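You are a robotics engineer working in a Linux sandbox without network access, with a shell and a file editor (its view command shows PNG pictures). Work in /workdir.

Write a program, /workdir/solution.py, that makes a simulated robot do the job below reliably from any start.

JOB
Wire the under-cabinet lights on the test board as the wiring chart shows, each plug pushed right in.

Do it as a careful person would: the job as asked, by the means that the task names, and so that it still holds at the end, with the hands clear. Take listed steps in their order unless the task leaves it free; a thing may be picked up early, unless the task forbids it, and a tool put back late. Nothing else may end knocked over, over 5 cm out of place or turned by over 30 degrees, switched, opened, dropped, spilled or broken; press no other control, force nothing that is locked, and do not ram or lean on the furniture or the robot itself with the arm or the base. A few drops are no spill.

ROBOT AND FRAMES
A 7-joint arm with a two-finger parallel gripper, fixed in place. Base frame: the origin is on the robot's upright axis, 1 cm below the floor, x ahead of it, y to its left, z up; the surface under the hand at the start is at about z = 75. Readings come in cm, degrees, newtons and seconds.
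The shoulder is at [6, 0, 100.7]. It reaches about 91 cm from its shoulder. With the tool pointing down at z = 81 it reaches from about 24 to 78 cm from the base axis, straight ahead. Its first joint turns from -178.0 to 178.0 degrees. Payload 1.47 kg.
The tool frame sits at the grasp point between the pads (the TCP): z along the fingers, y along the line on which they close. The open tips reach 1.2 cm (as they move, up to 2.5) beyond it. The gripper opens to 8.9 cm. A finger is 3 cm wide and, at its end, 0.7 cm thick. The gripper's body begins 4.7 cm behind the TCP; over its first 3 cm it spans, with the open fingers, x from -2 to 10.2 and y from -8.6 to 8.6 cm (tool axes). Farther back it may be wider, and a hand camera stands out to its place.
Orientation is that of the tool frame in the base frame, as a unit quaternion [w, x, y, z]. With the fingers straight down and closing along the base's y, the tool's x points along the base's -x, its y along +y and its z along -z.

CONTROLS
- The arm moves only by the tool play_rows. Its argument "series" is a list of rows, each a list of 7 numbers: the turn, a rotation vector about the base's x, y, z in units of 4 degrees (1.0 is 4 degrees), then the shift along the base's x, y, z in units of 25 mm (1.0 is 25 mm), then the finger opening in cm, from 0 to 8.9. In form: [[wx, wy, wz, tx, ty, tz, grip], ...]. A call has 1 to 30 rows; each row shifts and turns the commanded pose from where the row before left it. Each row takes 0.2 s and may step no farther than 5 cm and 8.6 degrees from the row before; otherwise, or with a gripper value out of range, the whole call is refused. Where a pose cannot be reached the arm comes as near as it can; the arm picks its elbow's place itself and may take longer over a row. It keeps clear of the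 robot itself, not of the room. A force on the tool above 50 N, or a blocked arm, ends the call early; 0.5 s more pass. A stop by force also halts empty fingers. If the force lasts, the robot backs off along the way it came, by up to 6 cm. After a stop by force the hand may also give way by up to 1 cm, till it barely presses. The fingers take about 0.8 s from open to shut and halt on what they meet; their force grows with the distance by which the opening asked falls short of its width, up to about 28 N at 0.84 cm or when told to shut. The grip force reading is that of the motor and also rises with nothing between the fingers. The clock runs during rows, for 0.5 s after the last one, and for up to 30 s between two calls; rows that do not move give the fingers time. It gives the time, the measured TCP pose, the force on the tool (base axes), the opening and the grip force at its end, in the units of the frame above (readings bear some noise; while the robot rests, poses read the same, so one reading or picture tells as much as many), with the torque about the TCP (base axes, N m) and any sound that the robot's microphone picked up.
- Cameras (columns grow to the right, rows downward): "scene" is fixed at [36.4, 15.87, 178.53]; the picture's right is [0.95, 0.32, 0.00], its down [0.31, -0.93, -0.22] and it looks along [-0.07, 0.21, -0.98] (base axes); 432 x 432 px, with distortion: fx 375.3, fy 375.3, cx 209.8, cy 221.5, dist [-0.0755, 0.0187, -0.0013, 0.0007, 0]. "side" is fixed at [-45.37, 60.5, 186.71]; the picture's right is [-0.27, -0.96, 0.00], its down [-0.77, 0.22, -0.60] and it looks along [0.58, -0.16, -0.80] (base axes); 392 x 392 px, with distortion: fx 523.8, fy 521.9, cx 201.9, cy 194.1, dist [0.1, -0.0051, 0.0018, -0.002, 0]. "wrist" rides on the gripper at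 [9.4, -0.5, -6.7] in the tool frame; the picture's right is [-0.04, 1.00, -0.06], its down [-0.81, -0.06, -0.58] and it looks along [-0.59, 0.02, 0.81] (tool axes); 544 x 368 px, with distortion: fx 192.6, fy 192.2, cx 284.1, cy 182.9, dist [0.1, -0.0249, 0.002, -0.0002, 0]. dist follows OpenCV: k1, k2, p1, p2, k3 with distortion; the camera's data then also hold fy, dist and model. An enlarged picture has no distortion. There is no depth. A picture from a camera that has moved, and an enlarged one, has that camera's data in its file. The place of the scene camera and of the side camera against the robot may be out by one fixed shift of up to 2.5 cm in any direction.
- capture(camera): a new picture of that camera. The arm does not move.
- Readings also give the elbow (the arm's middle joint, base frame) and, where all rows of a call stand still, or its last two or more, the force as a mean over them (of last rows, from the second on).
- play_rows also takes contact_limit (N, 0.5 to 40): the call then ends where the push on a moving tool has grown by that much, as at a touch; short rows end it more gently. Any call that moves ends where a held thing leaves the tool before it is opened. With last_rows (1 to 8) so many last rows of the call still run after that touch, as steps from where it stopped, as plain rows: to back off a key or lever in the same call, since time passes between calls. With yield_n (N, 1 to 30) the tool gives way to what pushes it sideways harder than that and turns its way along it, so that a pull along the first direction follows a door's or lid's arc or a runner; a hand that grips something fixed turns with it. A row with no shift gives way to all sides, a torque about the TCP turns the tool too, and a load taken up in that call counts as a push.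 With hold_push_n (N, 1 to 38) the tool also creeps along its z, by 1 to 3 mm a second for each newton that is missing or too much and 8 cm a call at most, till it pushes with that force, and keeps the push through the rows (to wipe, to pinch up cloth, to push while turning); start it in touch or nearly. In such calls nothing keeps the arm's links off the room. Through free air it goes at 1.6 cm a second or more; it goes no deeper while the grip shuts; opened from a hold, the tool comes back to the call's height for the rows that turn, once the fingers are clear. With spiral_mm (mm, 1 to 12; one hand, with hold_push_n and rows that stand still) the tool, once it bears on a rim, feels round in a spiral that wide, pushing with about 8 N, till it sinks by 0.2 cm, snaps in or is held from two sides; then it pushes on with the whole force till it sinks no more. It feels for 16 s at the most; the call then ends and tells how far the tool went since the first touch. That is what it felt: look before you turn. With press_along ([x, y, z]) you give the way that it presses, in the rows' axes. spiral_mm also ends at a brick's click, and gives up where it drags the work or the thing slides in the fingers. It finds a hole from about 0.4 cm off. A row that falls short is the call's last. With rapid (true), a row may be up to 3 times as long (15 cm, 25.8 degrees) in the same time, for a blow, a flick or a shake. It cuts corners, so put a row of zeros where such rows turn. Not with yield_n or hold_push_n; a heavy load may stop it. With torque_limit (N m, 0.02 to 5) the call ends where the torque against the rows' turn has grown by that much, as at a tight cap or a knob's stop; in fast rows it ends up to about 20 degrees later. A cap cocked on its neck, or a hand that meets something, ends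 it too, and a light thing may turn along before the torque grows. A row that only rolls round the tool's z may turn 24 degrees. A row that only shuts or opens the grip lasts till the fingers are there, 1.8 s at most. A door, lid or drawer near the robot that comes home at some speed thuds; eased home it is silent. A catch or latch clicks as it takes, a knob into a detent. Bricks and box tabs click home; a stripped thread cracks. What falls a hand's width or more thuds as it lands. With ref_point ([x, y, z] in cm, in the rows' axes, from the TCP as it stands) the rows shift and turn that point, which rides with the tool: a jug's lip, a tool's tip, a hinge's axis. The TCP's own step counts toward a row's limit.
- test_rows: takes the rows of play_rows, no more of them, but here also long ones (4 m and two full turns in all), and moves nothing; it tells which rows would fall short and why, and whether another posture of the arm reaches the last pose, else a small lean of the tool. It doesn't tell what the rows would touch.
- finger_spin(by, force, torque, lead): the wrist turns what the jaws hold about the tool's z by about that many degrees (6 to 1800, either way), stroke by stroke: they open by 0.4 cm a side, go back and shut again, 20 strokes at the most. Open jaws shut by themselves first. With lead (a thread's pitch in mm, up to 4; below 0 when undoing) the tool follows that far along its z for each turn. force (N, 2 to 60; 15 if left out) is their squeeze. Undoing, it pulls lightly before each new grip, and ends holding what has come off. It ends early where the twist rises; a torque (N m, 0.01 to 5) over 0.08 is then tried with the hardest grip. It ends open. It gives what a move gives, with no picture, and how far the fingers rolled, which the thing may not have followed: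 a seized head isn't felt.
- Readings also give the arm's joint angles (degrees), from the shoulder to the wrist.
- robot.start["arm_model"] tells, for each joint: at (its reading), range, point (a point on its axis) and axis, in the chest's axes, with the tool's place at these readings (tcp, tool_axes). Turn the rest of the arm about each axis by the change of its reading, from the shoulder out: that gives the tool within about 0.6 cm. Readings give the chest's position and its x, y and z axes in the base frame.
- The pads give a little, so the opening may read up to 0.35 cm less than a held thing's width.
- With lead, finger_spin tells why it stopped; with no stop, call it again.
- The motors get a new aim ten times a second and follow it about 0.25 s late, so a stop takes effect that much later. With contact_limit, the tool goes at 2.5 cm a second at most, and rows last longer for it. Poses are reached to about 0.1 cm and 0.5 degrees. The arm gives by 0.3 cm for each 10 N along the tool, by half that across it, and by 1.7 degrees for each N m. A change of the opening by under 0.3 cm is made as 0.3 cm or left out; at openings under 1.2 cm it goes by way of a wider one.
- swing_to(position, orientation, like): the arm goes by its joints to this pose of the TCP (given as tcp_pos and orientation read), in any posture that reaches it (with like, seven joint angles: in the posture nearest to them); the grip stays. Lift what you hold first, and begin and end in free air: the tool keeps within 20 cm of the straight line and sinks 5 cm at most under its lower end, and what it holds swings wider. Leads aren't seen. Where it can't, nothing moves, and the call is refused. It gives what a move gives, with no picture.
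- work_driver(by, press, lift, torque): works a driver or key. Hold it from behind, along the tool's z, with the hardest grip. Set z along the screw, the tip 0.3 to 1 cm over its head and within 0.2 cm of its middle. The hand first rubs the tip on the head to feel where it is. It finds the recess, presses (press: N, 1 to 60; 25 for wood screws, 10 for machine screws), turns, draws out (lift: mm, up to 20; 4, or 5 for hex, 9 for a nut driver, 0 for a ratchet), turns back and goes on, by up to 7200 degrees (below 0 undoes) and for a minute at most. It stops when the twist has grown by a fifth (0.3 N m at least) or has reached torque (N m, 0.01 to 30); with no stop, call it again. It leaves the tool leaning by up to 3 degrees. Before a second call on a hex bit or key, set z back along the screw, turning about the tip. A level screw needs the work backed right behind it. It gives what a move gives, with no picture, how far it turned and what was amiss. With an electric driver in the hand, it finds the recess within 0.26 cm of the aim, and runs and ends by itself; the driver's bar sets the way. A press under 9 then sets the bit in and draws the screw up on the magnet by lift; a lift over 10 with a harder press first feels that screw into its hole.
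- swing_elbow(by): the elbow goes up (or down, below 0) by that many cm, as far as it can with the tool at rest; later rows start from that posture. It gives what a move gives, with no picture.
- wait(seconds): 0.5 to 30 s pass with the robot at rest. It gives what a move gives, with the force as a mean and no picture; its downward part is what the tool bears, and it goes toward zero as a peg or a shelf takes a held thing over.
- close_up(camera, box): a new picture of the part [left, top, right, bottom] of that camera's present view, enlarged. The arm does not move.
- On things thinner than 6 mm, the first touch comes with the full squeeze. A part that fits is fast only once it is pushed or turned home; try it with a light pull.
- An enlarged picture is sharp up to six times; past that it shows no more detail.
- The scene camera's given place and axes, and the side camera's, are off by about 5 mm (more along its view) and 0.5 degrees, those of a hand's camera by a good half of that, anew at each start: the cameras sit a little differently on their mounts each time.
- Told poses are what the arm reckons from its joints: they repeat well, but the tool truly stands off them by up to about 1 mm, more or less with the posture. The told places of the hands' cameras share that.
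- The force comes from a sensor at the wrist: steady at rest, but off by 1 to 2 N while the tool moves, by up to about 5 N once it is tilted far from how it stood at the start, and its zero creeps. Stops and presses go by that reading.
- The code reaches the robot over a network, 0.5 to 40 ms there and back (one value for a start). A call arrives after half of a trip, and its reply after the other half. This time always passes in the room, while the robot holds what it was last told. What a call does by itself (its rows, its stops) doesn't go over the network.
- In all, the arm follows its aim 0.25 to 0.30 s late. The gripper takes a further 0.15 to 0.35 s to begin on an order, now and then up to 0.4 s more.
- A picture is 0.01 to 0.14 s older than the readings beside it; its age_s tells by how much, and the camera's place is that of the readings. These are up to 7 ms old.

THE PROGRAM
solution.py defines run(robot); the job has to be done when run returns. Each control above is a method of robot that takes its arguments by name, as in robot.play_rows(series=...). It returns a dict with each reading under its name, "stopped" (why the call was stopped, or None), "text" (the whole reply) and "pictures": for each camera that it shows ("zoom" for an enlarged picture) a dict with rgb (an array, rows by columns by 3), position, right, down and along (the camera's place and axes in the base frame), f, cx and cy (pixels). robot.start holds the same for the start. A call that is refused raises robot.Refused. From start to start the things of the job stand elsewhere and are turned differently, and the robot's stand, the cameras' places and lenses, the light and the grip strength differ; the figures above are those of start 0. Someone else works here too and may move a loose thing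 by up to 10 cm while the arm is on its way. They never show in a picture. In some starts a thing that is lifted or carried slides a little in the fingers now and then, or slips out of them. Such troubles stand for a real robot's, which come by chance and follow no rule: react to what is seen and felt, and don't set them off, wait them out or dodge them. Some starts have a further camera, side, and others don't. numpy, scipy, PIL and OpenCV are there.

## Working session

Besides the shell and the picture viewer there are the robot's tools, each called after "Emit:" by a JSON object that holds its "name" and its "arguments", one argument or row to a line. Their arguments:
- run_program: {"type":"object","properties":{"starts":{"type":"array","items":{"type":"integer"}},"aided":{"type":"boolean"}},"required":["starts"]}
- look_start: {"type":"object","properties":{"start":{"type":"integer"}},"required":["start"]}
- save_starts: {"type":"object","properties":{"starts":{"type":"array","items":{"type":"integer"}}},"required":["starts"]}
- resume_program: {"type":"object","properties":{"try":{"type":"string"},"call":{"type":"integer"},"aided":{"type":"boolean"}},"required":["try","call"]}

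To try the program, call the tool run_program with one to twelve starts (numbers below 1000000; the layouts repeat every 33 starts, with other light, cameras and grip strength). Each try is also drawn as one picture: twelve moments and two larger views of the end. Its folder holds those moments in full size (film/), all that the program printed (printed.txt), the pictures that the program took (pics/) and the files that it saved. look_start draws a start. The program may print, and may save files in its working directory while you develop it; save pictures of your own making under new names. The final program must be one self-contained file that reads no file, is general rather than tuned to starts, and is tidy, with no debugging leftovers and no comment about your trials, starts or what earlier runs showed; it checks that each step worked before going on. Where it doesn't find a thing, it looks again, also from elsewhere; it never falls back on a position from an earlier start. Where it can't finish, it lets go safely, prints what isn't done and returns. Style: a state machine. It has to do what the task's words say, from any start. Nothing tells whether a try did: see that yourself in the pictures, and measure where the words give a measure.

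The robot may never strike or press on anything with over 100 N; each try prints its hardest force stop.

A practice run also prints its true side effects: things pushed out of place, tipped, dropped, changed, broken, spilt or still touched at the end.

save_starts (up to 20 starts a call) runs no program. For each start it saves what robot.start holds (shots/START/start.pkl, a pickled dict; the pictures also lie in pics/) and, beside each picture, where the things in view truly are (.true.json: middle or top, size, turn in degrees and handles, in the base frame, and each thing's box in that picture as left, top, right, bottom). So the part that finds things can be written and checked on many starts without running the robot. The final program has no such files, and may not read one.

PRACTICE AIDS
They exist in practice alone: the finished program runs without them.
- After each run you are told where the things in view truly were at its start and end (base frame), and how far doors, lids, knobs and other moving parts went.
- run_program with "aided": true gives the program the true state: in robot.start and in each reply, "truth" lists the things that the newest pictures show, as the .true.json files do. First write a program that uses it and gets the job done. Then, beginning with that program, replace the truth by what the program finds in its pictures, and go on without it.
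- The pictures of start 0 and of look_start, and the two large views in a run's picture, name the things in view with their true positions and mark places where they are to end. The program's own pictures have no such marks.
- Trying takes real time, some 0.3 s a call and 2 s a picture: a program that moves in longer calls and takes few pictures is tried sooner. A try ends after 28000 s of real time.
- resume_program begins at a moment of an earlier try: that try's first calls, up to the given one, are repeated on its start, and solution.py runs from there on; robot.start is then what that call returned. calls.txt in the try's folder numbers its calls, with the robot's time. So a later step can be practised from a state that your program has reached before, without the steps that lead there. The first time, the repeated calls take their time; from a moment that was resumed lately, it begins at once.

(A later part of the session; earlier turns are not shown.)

```bash
cd /workdir && cat src/70_job.py
```

```text
# ---------------------------------------------------------------------------------------------- the job

# Where the sockets are looked at from: the side, the hand's lean, and the sockets in each picture.
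SOCKET_TOUR = [
    (1, 28, [[4, 5], [6, 7], [8]]), (1, 0, [[4, 5], [6, 7], [8]]), (1, 20, [[0], [1, 2]]), (1, 15, [[3]]),
    (1, 15, [[9]]), (1, 20, [[10], [11]]), (-1, 20, [[10], [11]]), (-1, 15, [[9]]),
    (-1, 0, [[4, 5], [6, 7], [8]]), (-1, 28, [[4, 5], [6, 7], [8]]), (-1, 15, [[3]]), (-1, 20, [[1, 2]]), (-1, 20, [[0]]),
]
# Where the leads are looked at from: along the board, toward it, and above the table.
SURVEY_PLACES = [(10, -16, 55), (22, -18, 52), (-2, -18, 52), (12, -26, 50)]
# Where a plug's tip feels for its socket, in turn: above the measured place, and beside it.
PROBES = [(0.08, 0), (0.28, 0), (-0.12, 0), (0.08, 0.2), (0.08, -0.2), (0.08, 0), (0.5, 0), (-0.35, 0), (0.75, 0)]
# How the hand is turned, in turn, to let a caught cable slide off: about the upright, and sideways.
SHEDDING_TURNS = [(0, 0), (-50, 0), (50, 0), (0, 30), (0, -30), (-100, 0), (100, 0), (50, 30), (-50, -30), (0, 0)]
CLEAR_HEIGHT = 22.0
CARRY_HEIGHT = 4.8
TIP_CLEARANCE = 0.12
FINGER_SETBACK = 0.25
MAX_PUSH = 36.0
MAX_ROUNDS = 60


class State(enum.Enum):
    FIND_BOARD = "find_board"
    READ_CHART = "read_chart"
    FIND_SOCKETS = "find_sockets"
    FEEL_TABLE = "feel_table"
    WITHDRAW = "withdraw"
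    SURVEY = "survey"
    CHOOSE = "choose"
    PULL_FREE = "pull_free"
    INSPECT = "inspect"
    PICK_UP = "pick_up"
    CARRY = "carry"
    INSERT = "insert"
    PRESS_HOME = "press_home"
    UNPLUG = "unplug"
    LAY_DOWN = "lay_down"
    FINISH = "finish"


class Job:
    """The state machine: each state is a method that returns the next state."""

    def __init__(self, robot):
        self.robot, self.hand = robot, Hand(robot)
        self.board = self.links = self.table_z = self.view = None
        self.scale, self.neutral = None, None
        self.seated, self.loose_fit, self.amiss = [], set(), set()
        self.protrusions, self.presses = {}, {}
        self.bundles = {}
        self.leads, self.lead_plugs = [], []
        self.setbacks, self.pulls = [], []
        self.rounds = self.doubts = self.tugs = 0
        self.move = self.plug = self.socket = self.held = None
        self.problem = None

    def run(self):
        state = State.FIND_BOARD
        while state is not None:
            try:
                state = getattr(self, state.value)()
            except self.robot.Refused as refusal:
                state = None if state is State.FINISH else self.give_up(f"the robot refused a call ({refusal})")

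    def give_up(self, problem):
        self.problem = problem
        return State.FINISH

    # -- helpers

    def look_from(self, eye, axes):
        return self.hand.travel(*self.hand.viewpoint(eye, axes), rest=1)

    def close_up(self, targets, room):
        return corrected(self.hand.close_up(targets, room), self.board.mount)

    def colour_of(self, socket):
        return "black" if socket in sum(FEED_LINKS, ()) else "white"

    def partner_of(self, socket):
        return next(a + b - socket for a, b in self.links[self.colour_of(socket)] if socket in (a, b))

    def plug_in(self, socket):
        return Plug(self.colour_of(socket), self.board.sockets[socket], bearing(self.board.inward), scale=self.scale)

    def rise(self, height):
        """Lifts the fingertips to at least this height above the table; False if something held them."""
        hand = self.hand
        lack = self.table_z + height + tip_drop(hand.axes) - hand.pos[2]
        if lack < 0.1:
            return True
        goals = [hand.pos + UP * lack + unit((SHOULDER - hand.pos) * [1, 1, 0]) * back for back in range(15)]
        goal = next((goal for goal in goals if hand.reaches(goal, hand.axes)), goals[0])
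        return hand.move(goal, hand.axes, via=[(hand.pos + UP * min(lack / 2, 3), hand.axes)], step=0.8, contact_limit=4)

    def setbacks_at(self, place, kind):
        return sum(k == kind and np.linalg.norm(p - place[:2]) < 1.5 for p, k in self.setbacks)

    def note_setback(self, place, kind):
        self.setbacks.append((place[:2], kind))
        return State.WITHDRAW

    def hold_pose(self, plug, pitch, roll=0.0):
        """The tool's pose on a plug's body, with the fingers short of its front and of its underside."""
        axes = tool_axes(plug.heading, pitch)
        corner = axes @ [FINGER_HALF_WIDTH, 0, TIP_REACH]
        offset = -plug.heading * (corner @ plug.heading + FINGER_SETBACK)
        lowest = max(plug.at(-0.8 * BODY)[2] - BODY_HALF * plug.scale, self.table_z) + TIP_CLEARANCE
        offset[2] = lowest + tip_drop(axes) - plug.pos[2]
        return plug.pos + turn(plug.heading, roll) @ offset, turn(plug.heading, roll) @ axes

    def lean_for(self, plug, rolls=(0,)):
        """The least pitch and roll with which the hand reaches a plug, or None."""
        leans = sorted(itertools.product(range(0, 31, 2), rolls), key=lambda lean: lean[0] + 0.3 * abs(lean[1]))
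        for lean in leans:
            pos, axes = self.hold_pose(plug, *lean)
            if self.hand.reaches(pos + plug.heading * 0.8, axes):
                return lean
        return None

    def socket_lean(self, socket):
        return self.lean_for(self.plug_in(socket), range(-20, 21, 5)) or (32, 0)

    def lower_onto(self, pos, axes, opening):
        """Lowers the open fingers to a pose, feeling their way; tells how far above it they came to rest."""
        hand = self.hand
        hand.grip = opening
        above = np.append(pos[:2], max(pos[2] + 2, self.table_z + CARRY_HEIGHT + tip_drop(axes)))
        if not hand.travel(above + UP * 2, axes) or not hand.move(above, axes, rest=1):
            return np.inf
        if hand.move(pos + UP * 1.5, axes, step=0.5, contact_limit=4):
            hand.move(pos + UP * 1.3, axes, rest=1)
            if hand.move(pos, axes, step=0.15, contact_limit=3):
                return 0.0
        hand.play(hand.still(1))
        short = hand.pos[2] - pos[2]
        hand.move(pos + UP * (short + 0.08), axes, rest=1)
        return short

    def let_go(self):
        """Takes the strain off the fingers and opens them a little."""
        hand = self.hand
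        hand.move(hand.pos, hand.aim_axes, step=0.5, rest=1)
        hand.set_grip(max(hand.gap + 0.6, 1.3))
        self.held = None

    def top_view(self, place):
        hand, board = self.hand, self.board
        u, v, height = SURVEY_PLACES[place % len(SURVEY_PLACES)]
        eye = board.point(u, v, self.table_z + height)
        for pitch in range(16, 41, 2):
            camera = hand.eye(*hand.viewpoint(eye, tool_axes(board.inward, pitch)))
            if camera.margin(camera.project(board.sockets + board.inward)).min() > 3:
                break
        self.look_from(eye, tool_axes(board.inward, pitch))
        hand.raise_elbow()
        points = [board.point(a, b, self.table_z) for a in np.linspace(-36, 54, 40) for b in np.linspace(-40, 2, 20)]
        tiles = hand.tiles(points, 18 * height / hand.lens.focal[0])
        return TopView([corrected(tile, board.mount) for tile in tiles], board, self.table_z)

    # -- states: getting to know the place

    def find_board(self):
        hand = self.hand
        hand.grip = 2.2
        found = find_board(Camera(self.robot.start["pictures"]["scene"]))
        for swing in (-50, 100):
            if found is None:
                hand.move(SHOULDER + turn(UP, swing) @ (hand.pos - SHOULDER), turn(UP, swing) @ hand.axes)
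                found = find_board(Camera(self.robot.capture(camera="scene")["pictures"]["scene"]))
        if found is None:
            return self.give_up("the test board was not found")
        board = Board(*found)
        for u, height in ((12, 42), (8, 48), (16, 48)):
            self.look_from(board.point(u, -8, board.origin[2] + height), tool_axes(board.inward, 25))
            hand.raise_elbow()
            found = find_board(hand.close_up(board.sockets[[0, 11]] + board.inward * 4, 10))
            if found is not None:
                board = Board(*found)
                break
        self.board, self.table_z = board, board.origin[2] - SOCKET_HEIGHT
        return State.FIND_SOCKETS

    def find_sockets(self):
        hand, board = self.hand, self.board

        def visit(side, lean, groups, aside=6.5, back=11.5, height=13.5):
            eye = board.point(SOCKET_SPACING[sum(groups, [])].mean() - side * aside, -back, board.origin[2] + height)
            self.look_from(eye, turn(board.along, lean) @ tool_axes(turn(UP, side * 95) @ board.inward))
            board.add_views([hand.close_up(board.sockets[g], 1.0 if board.sightings else 2.3) for g in groups])

        for stop in SOCKET_TOUR:
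            visit(*stop)
        for place in ((3, 10, 13), (8, 13, 13), (5, 9, 15)):
            for side in (-1, 1):
                for socket in board.unsure():
                    visit(side, 20, [[socket]], *place)
        if len({sighting[3] for sighting in board.sightings}) < len(board.sockets):
            return self.give_up("not all sockets were found")
        self.table_z = board.sockets[:, 2].mean() - SOCKET_HEIGHT
        return State.READ_CHART

    def read_chart(self):
        board, labels = self.board, dict.fromkeys(LIGHTS)
        for u, height in ((20, 38), (28, 30), (8, 30), (38, 25), (0, 25)):
            unread = [socket for socket, label in labels.items() if label is None]
            if unread:
                self.look_from(board.point(u, -5, self.table_z + height), tool_axes(board.inward, 25))
                labels.update({s: read_label(self.close_up(label_place(board, s), 3), board, s) for s in unread})
        if any(label is None for label in labels.values()):
            return self.give_up("the letters on the lights could not be read")
        for u, v, height, lean in ((5, -10, 40, 20), (12, -8, 34, 25), (-5, -12, 43, 15), (15, -12, 42, 20)):
            self.look_from(board.point(u, v, self.table_z + height), turn(board.along, lean) @ tool_axes(-board.along))
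            camera = self.close_up([chart_place(board, a, b) for a in (8, 34) for b in (3, 22)], 1)
            lights = read_chart(camera, board, list(labels.values()))
            if lights:
                self.links = {"black": FEED_LINKS, "white": list(zip(OUTLETS, lights))}
                return State.FEEL_TABLE
        return self.give_up("the wiring chart could not be read")

    def feel_table(self):
        hand, board = self.hand, self.board
        view = self.top_view(0)
        self.neutral = view.neutral
        self.scale = np.median([plug.scale for _, plug in find_plugs(view, "white", 1.03, [])] or [1.0])
        room = cv2.distanceTransform(np.uint8(view.table & (sum(view.masks.values()) < 0.5)), cv2.DIST_L2, 5) * CELL
        spots = np.array([board.point(u, v, self.table_z) for u in range(-10, 36) for v in range(-20, -5)])
        axes = tool_axes(board.inward)
        spots = spots[[hand.reaches(spot + UP * TIP_REACH, axes) for spot in spots]]
        merit = np.minimum(sample(room, view.project(spots)[None])[0], 3.5) - 0.02 * np.linalg.norm(spots - board.sockets[5], axis=1)
        goal = spots[merit.argmax()] + UP * (TIP_REACH - 0.6)
        short = self.lower_onto(goal, axes, 1.7)
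        if 0 < short < 1.2:
            self.table_z = goal[2] + short - TIP_REACH + 0.04
        return State.WITHDRAW

    # -- states: deciding

    def withdraw(self):
        """Lifts the empty hand out of the cables' reach, and sheds any that has caught on a finger."""
        hand, board = self.hand, self.board
        slack = board.point(board.flat(hand.pos)[0], -7.5, self.table_z + 9)

        def shed(yaw, roll):
            leaning = turn(board.along, 30) @ turn(board.inward, roll) @ tool_axes(turn(UP, yaw) @ board.inward)
            hand.move(slack, step=0.8, contact_limit=8)
            hand.set_grip(7.0)
            return (hand.travel(slack, leaning, contact_limit=6)
                    and hand.move(slack - leaning[:, 2] * 16, leaning, step=0.8, contact_limit=5) and self.rise(CLEAR_HEIGHT))

        if not self.rise(CLEAR_HEIGHT) and not any(shed(*turns) for turns in SHEDDING_TURNS):
            return self.give_up("a cable is caught on the hand")
        hand.grip = 2.2
        return State.SURVEY

    def protrusion(self, socket):
        """How far the plug's body is seen to stand out of a socket, or None if no plug is seen there."""
        plug, stations = self.plug_in(socket), np.arange(1.2, 4.6, 0.05)
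        px = self.view.project(plug.place(patch(-stations, np.linspace(-0.8, 0.8, 33))))
        filled = sample(self.view.masks[plug.colour], px.reshape(-1, 33, 2))
        if filled[:22, 9:24].mean() < (0.6 if socket in self.loose_fit else 0.35):
            return None
        body, cable = filled[4:12].mean(), filled[-8:].mean()
        return max(stations[0] + 0.05 * ramp(filled.mean(1), cable, max(body, cable + 0.1)).sum(), BODY + 0.1)

    def survey(self):
        """Looks at all leads from above; a plug counts as loosened or pulled out once two views have shown it so."""
        self.rounds, self.view = self.rounds + 1, None
        view = self.view = self.top_view(self.doubts)
        seen = {socket: self.protrusion(socket) for socket in self.seated}
        amiss = {s for s, length in seen.items() if length is None or length > self.protrusions.setdefault(s, length) + 0.35}
        if amiss - self.amiss:
            self.amiss, self.doubts = self.amiss | amiss, self.doubts + 1
            return State.SURVEY
        self.seated = [socket for socket in self.seated if seen[socket] is not None]
        self.loose_fit, self.amiss = (self.loose_fit | amiss) & set(self.seated), set()
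        self.protrusions = {socket: self.protrusions[socket] for socket in set(self.seated) - self.loose_fit}
        for colour in COLOURS:
            sockets = [socket for socket in self.seated if self.colour_of(socket) == colour]
            seated = [self.plug_in(socket) for socket in sockets]
            loose = [plug for _, plug in find_plugs(view, colour, self.scale, seated)][:2 * len(self.links[colour]) - len(seated)]
            self.bundles[colour] = Bundle(seated + loose, sockets + [None] * len(loose),
                                          trace(view, colour, seated + loose, CABLE_LENGTH), self.bundles.get(colour))
        return State.CHOOSE

    def miswired(self, colour, cables):
        """The sockets whose plugs are at odds with the chart if the cables run this way."""
        sockets = self.bundles[colour].sockets
        pairs = [(sockets[a], sockets[b]) for pair in cables for a, b in (pair, pair[::-1])]
        return [here for here, there in pairs if here is not None and there != self.partner_of(here)
                and (there is not None or self.partner_of(here) in self.seated)]

    def choose(self):
        self.leads, self.lead_plugs, beliefs = [], [], {}
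        for colour, bundle in self.bundles.items():
< truncated lines 297-341 >
... BLOCKED * self.setbacks_at(self.plug.pos, "pick")
        trouble -= self.setbacks_at(self.plug.pos, "pull") + 0.3 * len(self.pulls)
        return State.PULL_FREE if trouble >= BLOCKED or self.lean_for(self.plug) is None else State.INSPECT

    def trouble(self, leads):
        """What stands against the chosen move if the leads lie like this."""
        link = self.socket, self.partner_of(self.socket)
        return hindrances(leads, *self.move).max() + hookings(leads, *self.move, link, self.board).sum()

    def look_again(self, times):
        if self.doubts < times:
            self.doubts += 1
            return State.SURVEY
        return None

    # -- states: handling a lead

    def holds_on(self, index, end, nodes):
        """The places, so many nodes behind a tip, by which a lead can be taken, the easiest first."""
        lead, holds = self.leads[index], []
        for node in nodes:
            middle = np.mean([lead.pose(end, node + k)[0] for k in range(4)], axis=0)
            spot, axes = np.append(middle, self.table_z + TIP_REACH + 0.06), tool_axes(lead.pose(end, node)[1])
            if self.hand.reaches(spot, axes) and self.room_at(spot) > 0.5:
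                cost = 2.5 * hindrances(self.leads, index, end, node).max() + 0.08 * abs(node - 5)
                holds.append((cost + 3 * self.setbacks_at(spot, "cable"), index, end, node, spot, axes))
        return sorted(holds)

    def pull_cost(self, index, end, node, spot, shift):
        """The harm that a pull would do on its way, and the trouble that it would leave."""
        lead, held = self.leads[index], Lead.nodes(end)[max(node, 0):][:4]
        shapes = lead.dragged(held, lead.line[held] + shift[:2], release=True)
        others = self.leads[:index] + self.leads[index + 1:]
        leads = others[:index] + [Lead(lead.colour, shapes[-1], lead.sockets)] + others[index:]
        front, heading = leads[self.move[0]].pose(self.move[1])
        lean = self.lean_for(Plug(lead.colour, np.append(front, self.table_z + BODY_HALF), bearing(heading)))
        cost = self.trouble(leads) * crampedness(front, self.board)
        cost += (0.08 * lean[0] if lean else 6) + max(0, -heading @ self.board.inward[:2])
        bends = np.linalg.norm(np.diff(shapes, 2, axis=1), axis=2).max(1)
        rooms = np.array([self.room_at(point) for point in shapes[-1]])
        cost += 8 * max(0, bends.max() - max(bends[0], 0.5)) + 0.2 * np.sum(rooms[8:-8] < 0)
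        cost += sum(max(0, 4 - rooms[Lead.nodes(e)[2]]) for e in lead.loose_ends)
        fixed = np.array([other.on_top[1:] for other in self.leads])
        fixed[index, abs(np.arange(NODES - 1) - held.mean()) < 10] = False
        way = np.array([spot, spot + 1.1 * shift])[:, :2]
        cost += 4 * np.count_nonzero(crossings(way, np.array([other.line for other in self.leads])) * fixed)
        for other in others:
            for e in other.loose_ends:
                body = cKDTree(other.line[Lead.nodes(e)[:PLUG_NODES]])
                gaps = np.minimum(body.query(shapes[:, Lead.nodes(end)[:PLUG_NODES]])[0].min(1), 1.2)
                cost += 4 * (gaps[0] - gaps.min())
            gaps = cKDTree(other.beads[other.beads[:, 3] > 0.9, :2]).query(np.linspace(spot, spot + shift, 12)[:, :2])[0]
            cost += 2 * max(0, min(gaps[0], 2.5) - gaps.min())
        return cost

    def plan_pull(self):
        """Where to take a lead and where to draw it so that the chosen plug lies open: (node, angle, pose, shift)."""
        def body(index, end):
            return self.leads[index].line[Lead.nodes(end)[:PLUG_NODES]]

        near = [(index, end) for index, lead in enumerate(self.leads) for end in lead.loose_ends
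                if cKDTree(body(index, end)).query(body(*self.move))[0].min() < 2.2]
        holds = [hold for end in near for nodes in np.array_split(range(-2, 22), 6) for hold in self.holds_on(*end, nodes)[:1]]
        best_cost, best = np.inf, None
        for cost, index, end, node, spot, axes in sorted(holds)[:7]:
            for distance, angle in itertools.product((3, 5, 8, 12), range(-180, 180, 30)):
                shift = -distance * turn(UP, angle) @ axes[:, 0]
                repeats = sum(abs(n - node) < 3 and np.cos(np.radians(a - angle)) > 0.6 for n, a in self.pulls)
                total = cost + 2 * repeats + 0.05 * distance + 0.008 * abs(angle)
                if total < best_cost and self.hand.reaches(spot + shift, axes) and self.room_at(spot + shift) > 3:
                    total += self.pull_cost(index, end, node, spot, shift)
                    if total < best_cost:
                        best_cost, best = total, (node, angle, (spot, axes), shift)
        return best

    def pull_free(self):
        """Draws a plug that cannot be taken where it lies into the open."""
        hand, plan = self.hand, self.plan_pull()
        if plan is not None:
            node, angle, (spot, axes), shift = plan
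            if any(self.lower_onto(spot, axes, opening) < (0.45 if node < 3 else 0.15) for opening in (1.9, 2.8 if node < 3 else 1.3)):
                hand.set_grip(0)
                if hand.gap > 0.05:
                    hand.move(hand.pos + UP * 0.7, axes)
                    hand.move(hand.pos + shift, axes, step=0.5, contact_limit=5)
                self.let_go()
            self.pulls.append((node, angle))
            self.note_setback(spot, "cable")
        return self.note_setback(self.plug.pos, "pull")

    def room_at(self, point):
        """How far a point lies inside the free part of the table."""
        u, v = self.board.flat(np.append(point[:2], 0))
        left, right, near = self.view.edges
        return min(u - left, right - u, v - near, -1.5 - v)

    def inspect(self):
        """Measures the chosen plug from two sides."""
        plug, views = self.plug, []
        axes = tool_axes(plug.heading, 5)
        for side in (-9.5, 9.5):
            self.look_from(plug.middle + UP * 19 + plug.heading * 3 + axes[:, 1] * side, axes)
            camera = self.close_up(plug.middle, 3.5)
            views.append((camera, [close_masks(camera, self.neutral)[plug.colour]] * 2))
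        guess = Plug(plug.colour, plug.pos, plug.yaw, scale=self.scale)
        lift = unit(self.view.pos - plug.pos)
        fits = [fit_plug(guess, [1, 1, 0.6, 0.5, 0.2, 1, 0.015], views, [0.4, 0.3, 0.2, 0.12, 0.08, 0.08],
                         Plug(plug.colour, plug.pos + lift * height, plug.yaw, 0, roll, self.scale))
                for roll in (-0.5, 0, 0.5) for height in (0, 0.5, 1.1)]
        fitted, share = max(fits, key=lambda fit: fit[1])
        self.share = share
        if share < 0.35:
            return self.note_setback(plug.pos, "pick")
        self.plug = fitted
        return State.PICK_UP

    def pick_up(self):
        hand, plug = self.hand, self.plug
        pitch = max(self.socket_lean(self.socket)[0] + np.degrees(plug.tilt), (self.lean_for(plug) or [30])[0])
        width = 2 * BODY_HALF * self.scale
        pos, axes = self.hold_pose(plug, pitch)
        if self.lower_onto(pos, axes, width * (1 + 0.35 * abs(np.sin(2 * plug.roll))) + 0.55) > 0.35 - 0.01 * pitch:
            return self.note_setback(plug.pos, "pick")
        hand.set_grip(0)
        if not -0.2 < hand.gap - width < 0.15:
            self.let_go()
            return self.note_setback(plug.pos, "pick")
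        frame = hand.axes * [1, -1, -1]
        self.held = Plug(plug.colour, (plug.pos - hand.pos) @ frame * [1, 0, 1], 0.0,
                         np.arcsin(plug.axes[:, 0] @ frame[:, 2]), scale=self.scale)
        return State.CARRY

    def holding_pose(self, front, heading, roll=0.0):
        """The tool's pose that puts the held plug level, with its body's front at this point."""
        axes = turn(heading, roll) @ tool_axes(heading, -np.degrees(self.held.tilt))
        return front - axes * [1, -1, -1] @ (self.held.pos * [1, 0, 1]), axes

    def still_holding(self):
        return self.hand.gap > 2 * BODY_HALF * self.scale - 0.25

    def carry(self):
        hand, board = self.hand, self.board
        front = np.append((board.sockets[self.socket] - board.inward * 2.0)[:2], self.table_z + CARRY_HEIGHT)
        pos, axes = self.holding_pose(front, board.inward, self.socket_lean(self.socket)[1])
        arrived = (hand.move(np.append(hand.pos[:2], pos[2]), step=0.5, contact_limit=5)
                   and hand.travel(pos, axes, step=0.5, contact_limit=min(5 + 2 * self.tugs, 11)))
        if not self.still_holding():
            self.let_go()
            return State.WITHDRAW
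        self.tugs += not arrived
        return State.INSERT if arrived else State.LAY_DOWN

    def shift_held(self, shift):
        self.held = Plug(self.held.colour, self.held.pos + shift, 0.0, self.held.tilt, scale=self.scale)

    def look_at_held(self):
        """The camera's line of sight to the held plug's tip, and how far the plug has moved across it in the fingers."""
        hand, held = self.hand, self.held
        hand.play(hand.still(1))
        frame = hand.axes * [1, -1, -1]
        camera = self.close_up(hand.pos + frame @ held.at(-1.0), 2.8)
        camera = camera.placed((camera.pos - hand.pos) @ frame, camera.axes @ frame)
        masks = close_masks(camera, self.neutral)
        views = [(camera, [masks[held.colour]] * 2 + [np.minimum(sum(masks.values()), 1)])]
        fits = [fit_plug(held, [0.3, 0.1, 0.3, 0.01, 0.1, 0.01, 0.005], views, [0.25, 0.18, 0.12, 0.08, 0.08],
                         held.with_numbers(held.numbers + [slip, 0, -slip, 0, 0, 0, 0])) for slip in (0, -0.3, 0.3, 0.6)]
        seen, self.share = max(fits, key=lambda fit: fit[1] - 0.1 * np.linalg.norm(fit[0].pos - held.pos))
        sight, slip = unit((seen.at(BARREL) - camera.pos) * [1, 0, 1]), (seen.at(BARREL) - held.at(BARREL)) * [1, 0, 1]
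        return sight, slip - (slip @ sight) * sight

    def push(self, seat):
        """Pushes the held plug toward the tool's pose `seat`: (snapped in, way made since the touch, way left)."""
        hand, inward = self.hand, self.board.inward
        zero, snapped, touches = hand.force, False, []
        for _ in range(16):
            load = hand.force - zero
            sideways = load - (load @ inward) * inward
            moved = hand.move(hand.aim_pos + inward * 0.3 + sideways * 0.015, rest=1)
            snapped |= "snap" in hand.reading["text"]
            push, short = (zero - hand.force) @ inward, (seat - hand.pos) @ inward
            on_rim = push > 10 and len(touches) > 0 and touches[0] - short < 0.007 * push
            if push > 1.5:
                touches.append(short)
            if not moved or on_rim and short > 0.45 or push > (16 if snapped else MAX_PUSH) or short < -0.8:
                break
        return snapped, max(touches, default=short) - short, short

    def insert(self):
        hand, board, socket = self.hand, self.board, self.socket
        barrel = BARREL * self.scale
        sight, slip = self.seen = self.look_at_held()
        if np.linalg.norm(slip) > 0.22:
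            self.shift_held(slip)
        for attempt, (up, aside) in enumerate(PROBES):
            seat, axes = self.holding_pose(board.sockets[socket], board.inward, self.socket_lean(socket)[1])
            ready = seat + UP * up + board.along * aside - board.inward * (barrel + 0.3)
            if not hand.move(ready - board.inward * 0.4, axes, step=0.5, contact_limit=6) or not self.still_holding():
                break
            hand.move(ready, axes, rest=2)
            snapped, depth, short = self.push(seat)
            if snapped or depth > 0.4:
                self.seated.append(socket)
                self.bundles[self.held.colour].seat(self.plug_in(socket), socket)
                self.pulls, self.tugs = [], 0
                if not snapped:
                    self.loose_fit.add(socket)
                self.let_go()
                return State.WITHDRAW
            hand.move(ready - board.inward * 0.4, axes, step=0.5, rest=1)
            if attempt == 0 and 0.22 < abs(short - barrel) < 1.0:
                self.shift_held(sight * (short - barrel) / (sight @ self.held.axes[:, 0]))
        return State.LAY_DOWN

    def grip_seated(self, setback):
        plug = self.plug_in(self.socket)
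        seat, axes = self.hold_pose(plug, *self.socket_lean(self.socket))
        seat = seat - UP * 0.5
        if self.lower_onto(seat - plug.heading * setback, axes, 2.0) > 0.5:
            return None
        self.hand.set_grip(0)
        frame = self.hand.axes * [1, -1, -1]
        self.held = Plug(plug.colour, (plug.pos - self.hand.pos) @ frame, 0.0, np.arcsin(plug.heading @ frame[:, 2]), scale=self.scale)
        return seat

    def press_home(self):
        seat = self.grip_seated(0.7)
        self.presses[self.socket] = self.presses.get(self.socket, 0) + 1
        if seat is not None and self.push(seat - self.board.inward * 0.7)[0] or self.presses[self.socket] >= 2:
            self.loose_fit.discard(self.socket)
        self.let_go()
        return State.WITHDRAW

    def unplug(self):
        hand, board = self.hand, self.board
        self.doubts = 0
        if self.grip_seated(0.0) is None:
            return State.WITHDRAW
        hand.move(hand.pos - board.inward * 3, step=0.3)
        if not self.still_holding():
            self.let_go()
            return State.WITHDRAW
        self.seated.remove(self.socket)
        self.loose_fit.discard(self.socket)
        cables = cKDTree(np.vstack([lead.line for lead in self.leads]))
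        spots = [board.point(SOCKET_SPACING[self.socket] + u, v, self.table_z + BODY_HALF) for u in range(-8, 9) for v in range(-16, -5)]
        spot = max(spots, key=lambda s: min(cables.query(s[:2])[0], self.room_at(s), 4) - 0.05 * np.linalg.norm(s - hand.pos))
        self.plug = Plug(self.held.colour, spot + board.inward * 1.5, bearing(board.inward))
        return State.LAY_DOWN

    def lay_down(self):
        """Takes the held plug back to its place on the table."""
        hand = self.hand
        if self.still_holding():
            pos, axes = self.holding_pose(self.plug.pos + UP * 0.2, self.plug.heading)
            pos[2] = max(pos[2], self.table_z + TIP_CLEARANCE + tip_drop(axes))
            self.rise(CARRY_HEIGHT - BODY_HALF)
            hand.travel(np.append(pos[:2], hand.pos[2]), axes, step=0.5, contact_limit=6)
            hand.move(np.append(hand.pos[:2], pos[2]), step=0.4, contact_limit=4)
        self.let_go()
        return self.note_setback(self.plug.pos, "pick") if self.tugs else State.WITHDRAW

    def finish(self):
        if self.held is not None:
            self.lay_down()
        if self.table_z is not None:
            self.rise(CLEAR_HEIGHT)
        if self.problem:
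            print(f"Not done: {self.problem}; {len(set(self.seated) - self.loose_fit)} of 12 plugs are in.")
        else:
            print("All six leads are plugged in as the chart shows.")


def run(robot):
    Job(robot).run()
```

```bash
cd /workdir && sed -n 292,346p src/70_job.py; cat src/60_plan.py
```

```text
                and (there is not None or self.partner_of(here) in self.seated)]

    def choose(self):
        self.leads, self.lead_plugs, beliefs = [], [], {}
        for colour, bundle in self.bundles.items():
            pairings = [(doubt + 5 * bool(self.miswired(colour, cables)), cables) for doubt, cables in bundle.pairings]
            least, cables = min(pairings, key=lambda pairing: pairing[0])
            beliefs[colour] = [(np.exp((least - doubt) / 2), c) for doubt, c in pairings]
            for (a, b), cable in cables.items():
                line = np.vstack([bundle.plugs[a].at(BARREL), cable, bundle.plugs[b].at(BARREL)])[:, :2]
                line = points_at(line, np.linspace(0, run_along(line)[-1], NODES))
                self.leads.append(Lead(colour, line, (bundle.sockets[a], bundle.sockets[b])))
                self.lead_plugs.append((a, b))
        if self.rounds > MAX_ROUNDS:
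            return self.give_up("the leads could not all be sorted out")
        wrong = [s for colour in COLOURS for s in self.miswired(colour, max(beliefs[colour], key=lambda b: b[0])[1])]
        if wrong:
            self.socket = max(wrong, key=self.seated.index)
            return self.look_again(2) or State.UNPLUG
        if self.loose_fit:
            self.socket = min(self.loose_fit)
            return State.PRESS_HOME
        if len(self.seated) == len(self.board.sockets):
            return State.FINISH

        def risk(index, end, socket):
            colour, number = self.leads[index].colour, self.lead_plugs[index][end]
            wanted = self.partner_of(socket) if self.partner_of(socket) in self.seated else None
            right = [weight for weight, cables in beliefs[colour] for a, b in cables
                     if number in (a, b) and self.bundles[colour].sockets[a + b - number] == wanted]
            return 1 - sum(right) / sum(weight for weight, _ in beliefs[colour])

        def first_cost(index, end, socket):
            front = self.leads[index].pose(end)[0]
            return 25 * risk(index, end, socket) + 2 * self.setbacks_at(front, "pick") + 3 * self.setbacks_at(front, "pull")

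        known = {socket for lead in self.leads for socket in lead.sockets}
        open_links = {colour: [link for link in links if all(s in known or s not in self.seated for s in link)]
                      for colour, links in self.links.items()}
        moves = plan_moves(self.leads, self.board, open_links, first_cost)
        if not moves:
            return self.look_again(4) or self.give_up("not all leads were found")
        if (risk(*moves[0]) > 0.1 or 2 * len(self.leads) < len(self.board.sockets)) and self.look_again(1):
            return State.SURVEY
        self.doubts = 0
        index, end, self.socket = moves[0]
        bundle = self.bundles[self.leads[index].colour]
        self.move, bundle.handled = (index, end), self.lead_plugs[index][end]
        self.plug = bundle.plugs[bundle.handled]
        trouble = self.trouble(self.leads) + BLOCKED * self.setbacks_at(self.plug.pos, "pick")
        trouble -= self.setbacks_at(self.plug.pos, "pull") + 0.3 * len(self.pulls)
        return State.PULL_FREE if trouble >= BLOCKED or self.lean_for(self.plug) is None else State.INSPECT

    def trouble(self, leads):
        """What stands against the chosen move if the leads lie like this."""
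# ---------------------------------------------------------------------------------------------- choosing the next move

NODES = 46
PLUG_NODES = 5
CABLE_STIFFNESS = 1100.0
BLOCKED = 4.0


class Lead:
    """A lead as a chain of points about 1 cm apart from tip to tip, with the socket, if any, of each end."""

    def __init__(self, colour, line, sockets):
        self.colour, self.line, self.sockets = colour, line, tuple(sockets)
        self.loose_ends = [end for end in (0, 1) if sockets[end] is None]
        from_end = np.minimum(np.arange(NODES), np.arange(NODES)[::-1])
        self.radii = np.interp(from_end, [0, 1, 3, 5], [BARREL_RADIUS, BODY_HALF, BODY_HALF, CABLE_RADIUS])
        tops, self.on_top = np.interp(from_end, [0, 1, 3, 5, 9], [0.85, 1.1, 1.1, 0.7, 0.4]), np.zeros(NODES, bool)
        for end in {0, 1} - set(self.loose_ends):
            tops[self.nodes(end)] += (SOCKET_HEIGHT - BODY_HALF) * ramp(np.arange(NODES), 14, 5)
            self.on_top[self.nodes(end)[:28]] = True
        beads = np.repeat(np.column_stack([line, self.radii, tops]), 2, axis=0)
        self.beads = (beads[:-1] + beads[1:]) / 2

    @staticmethod
    def nodes(end):
        return np.arange(NODES)[::1 - 2 * end]

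    def pose(self, end, node=1):
        """The point that many nodes behind a tip, and the way that the lead points there."""
        line = self.line[self.nodes(end)][max(node, 0):]
        heading = unit(line[0] - line[3])
        return line[0] - min(node, 0) * heading, heading

    def looped(self):
        """Whether the lead, plugged in at both ends, makes a loop rather than a plain U."""
        turning = wrapped(np.diff(bearing(np.diff(self.line, axis=0)))).sum()
        return not self.loose_ends and abs(turning - np.pi * np.sign(self.sockets[1] - self.sockets[0])) > np.pi

    def dragged(self, held, goal, release):
        """The shapes that the lead, a springy rod with friction, goes through as the nodes `held` are taken to `goal`."""
        def normals(points):
            return unit(points[2:] - points[:-2]) @ [[0, 1], [-1, 0]]

        line, spacing, rigid = self.line, run_along(self.line)[-1] / (NODES - 1), self.radii > 0.3
        fixed = [node for end in (0, 1) if end not in self.loose_ends for node in self.nodes(end)[:PLUG_NODES]]
        first, second = (np.diff(np.eye(NODES), n, axis=0) for n in (1, 2))
        bending = second.T * np.where(rigid[1:-1], 100, 1) * CABLE_STIFFNESS
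        set_curve = 0.9 * (second @ line * normals(line)).sum(1, keepdims=True) * ~rigid[1:-1, None]
        start, end = line[held].mean(0), goal.mean(0)
        spin = np.degrees(wrapped(bearing(goal[0] - goal[-1]) - bearing(line[held[0]] - line[held[-1]])))
        speed, steps, shapes = np.full(NODES, 0.1), 6 + int(min(np.linalg.norm(end - start), 10)), [line]
        for step in range(1, steps + (7 if release else 3)):
            drag, wish, share = np.where(rigid, 6.0, 1.0) / (speed + 0.02), np.zeros((NODES, 2)), min(step / steps, 1)
            drag[fixed] = 1e8
            if step <= steps + 2:
                drag[held] = 1e8
                wish[held] = start + share * (end - start) + (self.line[held] - start) @ turn(UP, share * spin)[:2, :2].T - line[held]
            sides = first @ line
            pull = (first[:, :, None] * unit(sides)[:, None]).reshape(NODES - 1, -1)
            shift = np.linalg.solve(np.kron(np.diag(drag) + bending @ second, np.eye(2)) + 3e4 * pull.T @ pull,
                                    (drag[:, None] * wish + bending @ (set_curve * normals(line) - second @ line)).ravel()
                                    + 3e4 * pull.T @ (spacing - np.linalg.norm(sides, axis=1))).reshape(-1, 2)
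            line, speed = line + shift, np.linalg.norm(shift, axis=1) + (step == steps + 2)
            shapes.append(line)
        return np.array(shapes)

    def plugged(self, end, socket, board):
        """The lead as it will lie once this end has been carried to a socket."""
        behind = run_along(self.line)[-1] / (NODES - 1) * np.arange(PLUG_NODES) - BARREL
        goal = board.sockets[socket] - np.outer(behind, board.inward)
        return Lead(self.colour, self.dragged(self.nodes(end)[:PLUG_NODES], goal[:, :2], release=False)[-1],
                    [socket if e == end else self.sockets[e] for e in (0, 1)])


def hindrances(leads, index, end, node=1):
    """How much each lead is in the way of fingers that take one of them from that many nodes behind a tip."""
    front, heading = leads[index].pose(end, node)
    beads = np.array([lead.beads for lead in leads])
    x, y = (beads[..., :2] - front) @ heading, (beads[..., :2] - front) @ [-heading[1], heading[0]]
    radii, tops = beads[..., 2], beads[..., 3]

    def within(rear, fore, half_width):
        gap = np.hypot(np.maximum(np.maximum(rear - x, x - fore), 0), np.maximum(abs(y) - half_width, 0)) - radii
        return np.interp(gap, [0, 0.05, 0.6, 2.0], [1, 0.35, 0.12, 0])

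    under_finger = np.where(radii > 0.25, 6, np.interp(tops, [0.4, 1.0, 1.6], [2.0, 3.0, 6]))
    costs = np.max([within(-3.2, -0.3, 1.4 + 0.2 * tops) * under_finger, within(-3.2, 0, 0.7) * 6,
                    within(0, 1.0, 0.4) * np.where(tops > 1.0, 6, 2), within(-5, -3, 0.4) * 2.5], axis=0)
    own = Lead.nodes(end)[max(node - 6, 0):node + 11]
    costs[index, 2 * own.min():2 * own.max() + 1] = 0
    return costs.max(1)


def crampedness(point, board):
    """A weight for troubles, which are harder to mend near the board."""
    return np.interp((board.origin[:2] - point) @ board.inward[:2], [1, 12], [1.7, 1.0])


def crossings(path, lines):
    """How often a path crosses each side of each line, counted with the sense of the crossing."""
    def left(a, b, point):
        return ((b - a) * ((point - a) @ [[0, -1], [1, 0]])).sum(-1) > 0

    a, b, c, d = path[:-1, None, None], path[1:, None, None], lines[:, :-1], lines[:, 1:]
    return ((left(a, b, c) != left(a, b, d)) * (1 * left(c, d, a) - left(c, d, b))).sum(0)


def hookings(leads, index, end, link, board):
    """How badly a lead gets wound round each of the others if one end is carried to the first socket of a link."""
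    lines, line = np.array([lead.line for lead in leads]), leads[index].line[Lead.nodes(end)]
    under = (crossings(line[2:33:3], lines) * [lead.on_top[1:] for lead in leads]).sum(1)
    over = crossings(np.array([line[2], (board.sockets[link[0]] - 2 * board.inward)[:2]]), lines).sum(1)
    low, high = sorted(SOCKET_SPACING[list(link)])
    detours = [min([max(low - SOCKET_SPACING[s], SOCKET_SPACING[s] - high, 0) for s in lead.sockets if s is not None], default=0)
               for lead in leads]
    return (under * over > 0) * (np.arange(len(leads)) != index) * (2.5 + np.minimum(0.6 * np.array(detours), 4))


def plan_moves(leads, board, open_links, first_cost):
    """The best order found in which to plug in the loose ends, as (lead, end, socket)."""
    shapes, owners, moves = list(leads), list(range(len(leads))), []
    taken = {socket for lead in leads for socket in lead.sockets}
    for before, lead in enumerate(shapes):
        for end, link in itertools.product(lead.loose_ends, open_links[lead.colour]):
            for socket, partner in (link, link[::-1]):
                if socket not in taken and (partner not in taken if len(lead.loose_ends) == 2 else partner in lead.sockets):
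                    moves.append((before, len(shapes), end, socket, partner))
                    shapes.append(lead.plugged(end, socket, board))
                    owners.append(owners[before])
    if not moves:
        return []
    owners, moves = np.array(owners), np.array(moves)
    halfway = np.array([len(shape.loose_ends) == 1 for shape in shapes])
    troubles = np.zeros((len(shapes), 2, len(shapes)))
    for index, end in {(before, end) for before, _, end, _, _ in moves}:
        troubles[index, end] = hindrances(shapes, index, end) * crampedness(shapes[index].pose(end)[0], board)
    prices = np.zeros((len(shapes), len(moves)))
    for price, (before, after, end, socket, partner) in zip(prices.T, moves):
        own = owners == owners[before]
        price += troubles[before, end] + hookings(shapes, before, end, (socket, partner), board) + 0.3 * halfway * ~own
        price[before] += 0.003 * np.sum((shapes[before].pose(end)[0] - board.sockets[socket, :2]) ** 2)
        price[before] += 5 * shapes[after].looped()
        price[(own | [bool({socket, partner} & set(shape.sockets)) for shape in shapes]) & (np.arange(len(shapes)) != before)] = np.inf
    burdens = troubles.sum(1)
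    states, costs, orders = np.arange(len(leads))[None], np.zeros(1), np.zeros((1, 0), int)
    extra = [first_cost(before, end, socket) if before < len(leads) else 0 for before, _, end, socket, _ in moves]
    while True:
        totals, extra = costs[:, None] + prices[states].sum(1) + extra, 0
        parent, move = np.nonzero(np.isfinite(totals))
        if not len(move):
            return [(int(owners[before]), int(end), int(socket)) for before, _, end, socket, _ in moves[orders[costs.argmin()]]]
        states, costs = states[parent], totals[parent, move]
        states[np.arange(len(move)), owners[moves[move, 0]]] = moves[move, 1]
        ranking = np.argsort(costs + 0.6 * burdens[states[:, :, None], states[:, None]].sum((1, 2)))
        keep = ranking[np.sort(np.unique(states[ranking], axis=0, return_index=True)[1])][:2000]
        states, costs, orders = states[keep], costs[keep], np.column_stack([orders[parent[keep]], move[keep]])
```

```bash
cd /workdir && cat src/30_view.py src/40_plug.py
```

```text
# ---------------------------------------------------------------------------------------------- the table from above

CELL = 0.05
COLOURS = ("black", "white")
AREA = np.array([[-40.0, -42.0], [57.0, 3.0]])


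def ramp(x, zero, one):
    return np.clip((x - zero) / (one - zero), 0, 1).astype(np.float32)


def tint_and_light(rgb, blur):
    """How blue and how bright each pixel is: wood is yellow, while the leads have no colour."""
    image = cv2.GaussianBlur(rgb.astype(np.float32), (0, 0), blur)
    red, green, blue = cv2.split(image)
    return np.log((blue + 10) / np.sqrt((red + 10) * (green + 10))), np.maximum(np.maximum(red, green), blue) + 4


def lead_masks(tint, light, ground_tint, ground_light, neutral, least_light=0.0):
    """For each colour of lead, how surely each pixel belongs to one."""
    plain = ramp((tint - ground_tint) / np.maximum(neutral - ground_tint, 0.08), 0.22, 0.65)
    plain *= cv2.erode(ramp(tint - neutral, 0.3, 0.2), disc(2))
    shade = light / np.maximum(ground_light, least_light)
    return {"black": np.maximum(ramp(light / ground_light, 0.48, 0.28), plain * ramp(shade, 0.6, 0.5)),
            "white": plain * ramp(shade, 0.5, 0.65)}


def broad_median(image, low, high):
    small = cv2.resize(ramp(image, low, high) * 255, None, fx=0.25, fy=0.25, interpolation=cv2.INTER_AREA)
    small = cv2.medianBlur(np.round(small).astype(np.uint8), 37).astype(np.float32)
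    return cv2.resize(small, image.shape[1::-1]) * ((high - low) / 255) + low


class TopView(Camera):
    """Pictures from one place, joined into a single one that looks straight down on the table."""

    def __init__(self, cameras, board, table_z):
        self.level = np.array([0, 0, table_z + 0.2])
        self.pos, self.dist = cameras[0].pos, np.zeros(5)
        self.axes = np.array([board.along, -board.inward, -UP])
        self.size = (np.ptp(AREA, axis=0) / CELL).astype(int)
        self.focal = np.full(2, (self.pos[2] - self.level[2]) / CELL)
        self.centre = (board.flat(self.pos) - [AREA[0, 0], AREA[1, 1]]) * [1, -1] / CELL
        self.rgb, depth = np.zeros((*self.size[::-1], 3), np.uint8), np.zeros(self.size[::-1], np.float32)
        for camera in cameras:
            corners = camera.size * np.array([[0.3, 0.3], [0.7, 0.3], [0.7, 0.7], [0.3, 0.7]])
            warp = cv2.getPerspectiveTransform(np.float32(corners), np.float32(self.project(camera.on_plane(corners, self.level))))
            inside = np.float32(camera.margin(np.dstack(np.meshgrid(*map(np.arange, camera.size)))))
            inside = cv2.warpPerspective(inside, warp, self.size)
            cv2.copyTo(cv2.warpPerspective(camera.rgb, warp, self.size), np.uint8(inside > depth), self.rgb)
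            depth = np.maximum(depth, inside)
        u, v = np.meshgrid(AREA[0, 0] + np.arange(self.size[0]) * CELL, AREA[1, 1] - np.arange(self.size[1]) * CELL, sparse=True)
        faces = np.interp(np.arange(self.size[0]), *self.project(board.sockets).T)
        self.shown = (np.arange(self.size[1])[:, None] > faces + 0.5 / CELL) | (u < SOCKET_SPACING[0] - 12)
        self.sort_pixels(u, v, depth > 0)

    def sort_pixels(self, u, v, seen):
        """Finds the table's edges and the leads: by their colour on the table, and as thin lines beyond it."""
        tint, self.light = tint_and_light(self.rgb, 0.8)
        rows, columns = abs(v[:, 0] + 15) < 12, abs(u[0] - 12) < 32
        middle = rows[:, None] & columns & seen
        wood_tint, wood_light = np.median(tint[middle]), np.median(self.light[middle])
        ground_tint = broad_median(np.where(self.shown, tint, wood_tint), -1.0, 0.3)
        ground_light = broad_median(np.where(self.shown, self.light, 0.5 * wood_light), 4, 259)
        self.neutral = np.percentile(tint[middle & (self.light > 0.7 * ground_light)], 99.2)
        bare = (abs(tint - self.neutral) > 0.4 * (self.neutral - wood_tint)) & (self.light > 0.62 * wood_light)
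        gaps_u = u[0, ndi.maximum_filter1d(bare[rows].mean(0), 5) < 0.2]
        gaps_v = v[bare[:, columns].mean(1) < 0.35, 0]
        self.edges = (gaps_u[gaps_u < -25].max(initial=AREA[0, 0]) + 0.2, gaps_u[gaps_u > 45].min(initial=AREA[1, 0]) - 0.3,
                      gaps_v[gaps_v < -25].max(initial=AREA[0, 1]) + 0.3)
        self.table = (u > self.edges[0]) & (u < self.edges[1]) & (v > self.edges[2]) & self.shown & seen
        masks = lead_masks(tint, self.light, np.maximum(ground_tint, wood_tint - 0.1), ground_light, self.neutral, 0.8 * wood_light)
        lines = {"black": ramp(cv2.morphologyEx(self.light, cv2.MORPH_CLOSE, disc(6)) / self.light, 1.3, 2.0),
                 "white": ramp(self.light / cv2.morphologyEx(self.light, cv2.MORPH_OPEN, disc(6)), 1.15, 1.5)
                 * ramp(self.light / wood_light, 0.45, 0.65)}
        self.masks = {colour: np.where(self.table, masks[colour], lines[colour]) * self.shown for colour in COLOURS}
        self.tape = cv2.dilate(np.uint8(tint > self.neutral + 0.25), disc(3)) > 0


# ---------------------------------------------------------------------------------------------- plugs

BARREL, BARREL_RADIUS = 0.9, 0.275
BODY, BODY_HALF = 2.55, 0.55
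SLEEVE = 0.78
CABLE_RADIUS = 0.18


def plug_parts():
    """Corner points of a plug's body, sleeve and barrel; x runs forward from the body's front."""
    def rings(*cuts):
        return np.array([[x, r * np.cos(a), r * np.sin(a)] for x, r in cuts for a in np.arange(20) * np.pi / 10])

    rounding = 0.12
    ball = unit(np.array([d for d in itertools.product((-1, 0, 1), repeat=3) if any(d)], float)) * rounding
    inner = BODY_HALF - rounding
    corners = np.array(list(itertools.product((-rounding, rounding - BODY), (-inner, inner), (-inner, inner))))
    return [(corners[:, None] + ball).reshape(-1, 3), rings((-BODY, 0.39), (-BODY - SLEEVE, 0.225)),
            rings((0, BARREL_RADIUS), (BARREL - 0.28, BARREL_RADIUS), (BARREL, 0.16))]


PLUG_PARTS = plug_parts()


class Plug:
    """A plug's pose: the middle of its body's front, and its heading, upward tilt and roll in radians."""

    def __init__(self, colour, pos, yaw, tilt=0.0, roll=0.0, scale=1.0):
        self.colour, self.pos, self.scale = colour, np.asarray(pos, float), scale
        self.yaw, self.tilt, self.roll = yaw, tilt, (roll + np.pi / 4) % (np.pi / 2) - np.pi / 4
        self.axes = Rotation.from_euler("ZYX", [yaw, -tilt, roll]).as_matrix()
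        self.heading = np.array([np.cos(yaw), np.sin(yaw), 0.0])
        self.numbers = np.array([*self.pos, yaw, tilt, roll, scale])

    def with_numbers(self, numbers):
        return Plug(self.colour, numbers[:3], *numbers[3:])

    def place(self, points):
        return self.pos + np.asarray(points) @ self.axes.T * self.scale

    def at(self, x):
        return self.place([x, 0, 0])

    @property
    def middle(self):
        return self.at(-BODY / 2)

    def cover(self, camera):
        """The pixels of a picture that the plug takes up."""
        image = np.zeros(camera.size[::-1], np.uint8)
        for part in PLUG_PARTS:
            cv2.fillConvexPoly(image, cv2.convexHull(np.round(camera.project(self.place(part))).astype(np.int32)), 1)
        return image

    def outline(self, camera):
        """Points of the plug that make its outline in a picture, the outward way there, and their part."""
        pieces, hulls = [], []
        for number, part in enumerate(PLUG_PARTS):
            px = camera.project(self.place(part))
            order = cv2.convexHull(np.float32(px), returnPoints=False)[:, 0]
            hulls.append(np.float32(px[order]))
            order = np.append(order, order[0])
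            sides = np.diff(px[order], axis=0)
            run = np.append(0, np.cumsum(np.linalg.norm(sides, axis=1)))
            stops = np.linspace(0, run[-1], 60 if number == 0 else 24, endpoint=False)
            points = np.column_stack([np.interp(stops, run, c) for c in part[order].T])
            outward = unit(sides[np.searchsorted(run, stops, "right") - 1] @ [[0, -1], [1, 0]])
            pieces.append((points, outward, np.full(len(stops), number)))
        points, outward, parts = map(np.concatenate, zip(*pieces))
        px = camera.project(self.place(points))
        shown = [all(cv2.pointPolygonTest(hull, tuple(p + 3 * n), False) < 0 for hull in hulls) for p, n in zip(px, outward)]
        shown &= camera.margin(px) > 3
        return points[shown], outward[shown], parts[shown]


def fit_plug(guess, spread, views, reaches, start=None):
    """Fits the plug's outline to edges in (camera, one mask for each part) views; gives the share that was met, too."""
    plug, share = start or guess, 0.0
    for reach in reaches:
        edges = []
        for camera, masks in views:
            density = camera.focal[0] / ((plug.middle - camera.pos) @ camera.axes[2])
            points, outward, parts = plug.outline(camera)
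            points, outward, parts = (x[parts < len(masks)] for x in (points, outward, parts))
            if len(points) < 10:
                return plug, 0.0
            px, offsets = camera.project(plug.place(points)), np.arange(-0.6, 0.6, 0.01)
            line = px[:, None] + outward[:, None] * offsets[:, None] * density
            profiles = np.choose(parts[:, None], [sample(mask, line) for mask in masks])
            fall = -ndi.gaussian_filter1d(profiles, 3, axis=1, order=1) * 7.5
            best = (fall * np.exp(-0.5 * (offsets / reach) ** 2)).argmax(1)
            strength = ramp(fall[np.arange(len(best)), best], 0.1, 0.5)
            edges.append((camera, points, outward / density, line[np.arange(len(best)), best], strength))

        def misses(numbers):
            moved = plug.with_numbers(numbers)
            return np.concatenate([((c.project(moved.place(p)) - found) * n).sum(1) for c, p, n, found, _ in edges])

        weights, tolerance = np.concatenate([e[4] for e in edges]), max(reach / 4, 0.02)
        for _ in range(2):
            miss = misses(plug.numbers)
            slopes = np.column_stack([(misses(plug.numbers + d) - miss) / 1e-4 for d in np.eye(7) * 1e-4])
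            trust = weights / (1 + (miss / tolerance) ** 2) / (3 * tolerance) ** 2
            stiffness = slopes.T * trust @ slopes + np.diag(1 / np.square(spread))
            pull = slopes.T @ (trust * miss) + (plug.numbers - guess.numbers) / np.square(spread)
            plug = plug.with_numbers(plug.numbers - np.linalg.solve(stiffness, pull))
        share = float(np.mean(weights * np.exp(-0.5 * (misses(plug.numbers) / (2 * tolerance)) ** 2)))
    return plug, share


def close_masks(camera, neutral):
    """The leads' masks in a picture that shows little else than leads on wood."""
    tint, light = tint_and_light(camera.rgb, 1.0)
    wood = (tint < neutral - 0.1) & (light > 40) | (tint < np.percentile(tint, 10))
    return lead_masks(tint, light, np.percentile(tint[wood], 70), np.median(light[wood]), neutral)


def patch(xs, ys):
    return np.array([[x, y, 0] for x in xs for y in ys])


def find_plugs(view, colour, scale, seated):
    """The loose plugs of one colour in a top view, each with a score, the surest first."""
    mask, leads = view.masks[colour], np.maximum(np.maximum(*view.masks.values()), view.tape | ~view.table)
    beside_bulk = cv2.dilate(cv2.erode(np.uint8(mask > 0.45), disc(0.27 / CELL)), disc(0.75 / CELL))
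    mask = np.maximum(mask, 0.6 * beside_bulk * cv2.dilate(view.masks[COLOURS[colour == "black"]], disc(2)), dtype=np.float32)
    loose = (mask > 0.35) & view.table
    for plug in seated:
        loose &= cv2.dilate(plug.cover(view), disc(1)) == 0
    places = np.argwhere(cv2.erode(np.uint8(loose), disc(0.36 / CELL))[::3, ::3])[:8000, ::-1] * 3
    if not len(places):
        return []
    inside = np.vstack([patch(np.linspace(-1.1, 1.1, 7), (-0.4, 0, 0.4)), patch((-1.5, -1.8, -2.1, -2.4), (0,))])
    around = np.vstack([patch((-1, -0.5, 0, 0.5, 1), (-1.1, -0.8, 0.8, 1.1)), patch((-2.3, -1.8, 1.6, 2.0), (-0.5, 0.5))])
    angles = np.radians(np.arange(0, 360, 7.5))
    scores = []
    for angle in angles:
        spin = turn(UP, np.degrees(angle)).T[:, :2] * scale / CELL
        scores.append(2 * sample(mask, places[:, None] + inside @ spin).mean(1) - sample(mask, places[:, None] + around @ spin).mean(1))
    scores, found = np.array(scores), []
    while scores.max() > 1.25 and len(found) < 80:
        turn_index, index = np.unravel_index(scores.argmax(), scores.shape)
        angle = angles[turn_index]
        scores[np.ix_(np.cos(angles - angle) > 0.8, np.linalg.norm(places - places[index], axis=1) < 0.8 / CELL)] = 0
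        heading = np.array([np.cos(angle), np.sin(angle), 0]) @ view.axes
        middle = view.on_plane(places[index], view.level + UP * 0.4)
        guess = Plug(colour, middle + heading * BODY / 2 * scale, np.arctan2(heading[1], heading[0]), scale=scale)
        plug, share = fit_plug(guess, [0.5, 0.5, 0.01, 0.3, 0.01, 0.1, 0.02], [(view, [mask, mask])], [0.35, 0.25, 0.16])
        body, barrel, sleeve = (np.log(sample(view.light, view.project(plug.place(patch(xs, (-0.15, 0, 0.15))))[None]))
                                for xs in (np.linspace(-2.2, -0.4, 5), np.linspace(0.3, 0.8, 5), np.linspace(-3.3, -2.8, 5)))
        metal = np.subtract(*(np.minimum(abs(x - np.median(body)), 0.4).mean() for x in (barrel, sleeve)))
        filled = sample(mask, view.project(plug.place(inside - [BODY / 2, 0, 0]))[None]).mean()
        tail = sample(leads, view.project(plug.place(patch((-4.2, -4.6), np.linspace(-0.6, 0.6, 9)))).reshape(2, 9, 2)).max(1).mean()
        toward_board = -plug.heading @ view.axes[1]
        found.append((share + 0.6 * metal + 0.06 * toward_board + 0.3 * (tail - 1) + 1.5 * (filled - 1), plug))
    plugs, taken = [], np.zeros(mask.shape, bool)
    for score, plug in sorted(found, key=lambda f: -f[0]):
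        cover = plug.cover(view) > 0
        if score > 0.3 and taken[cover].mean() < 0.4:
            plugs.append((score, plug))
            taken |= cover
    return plugs
```

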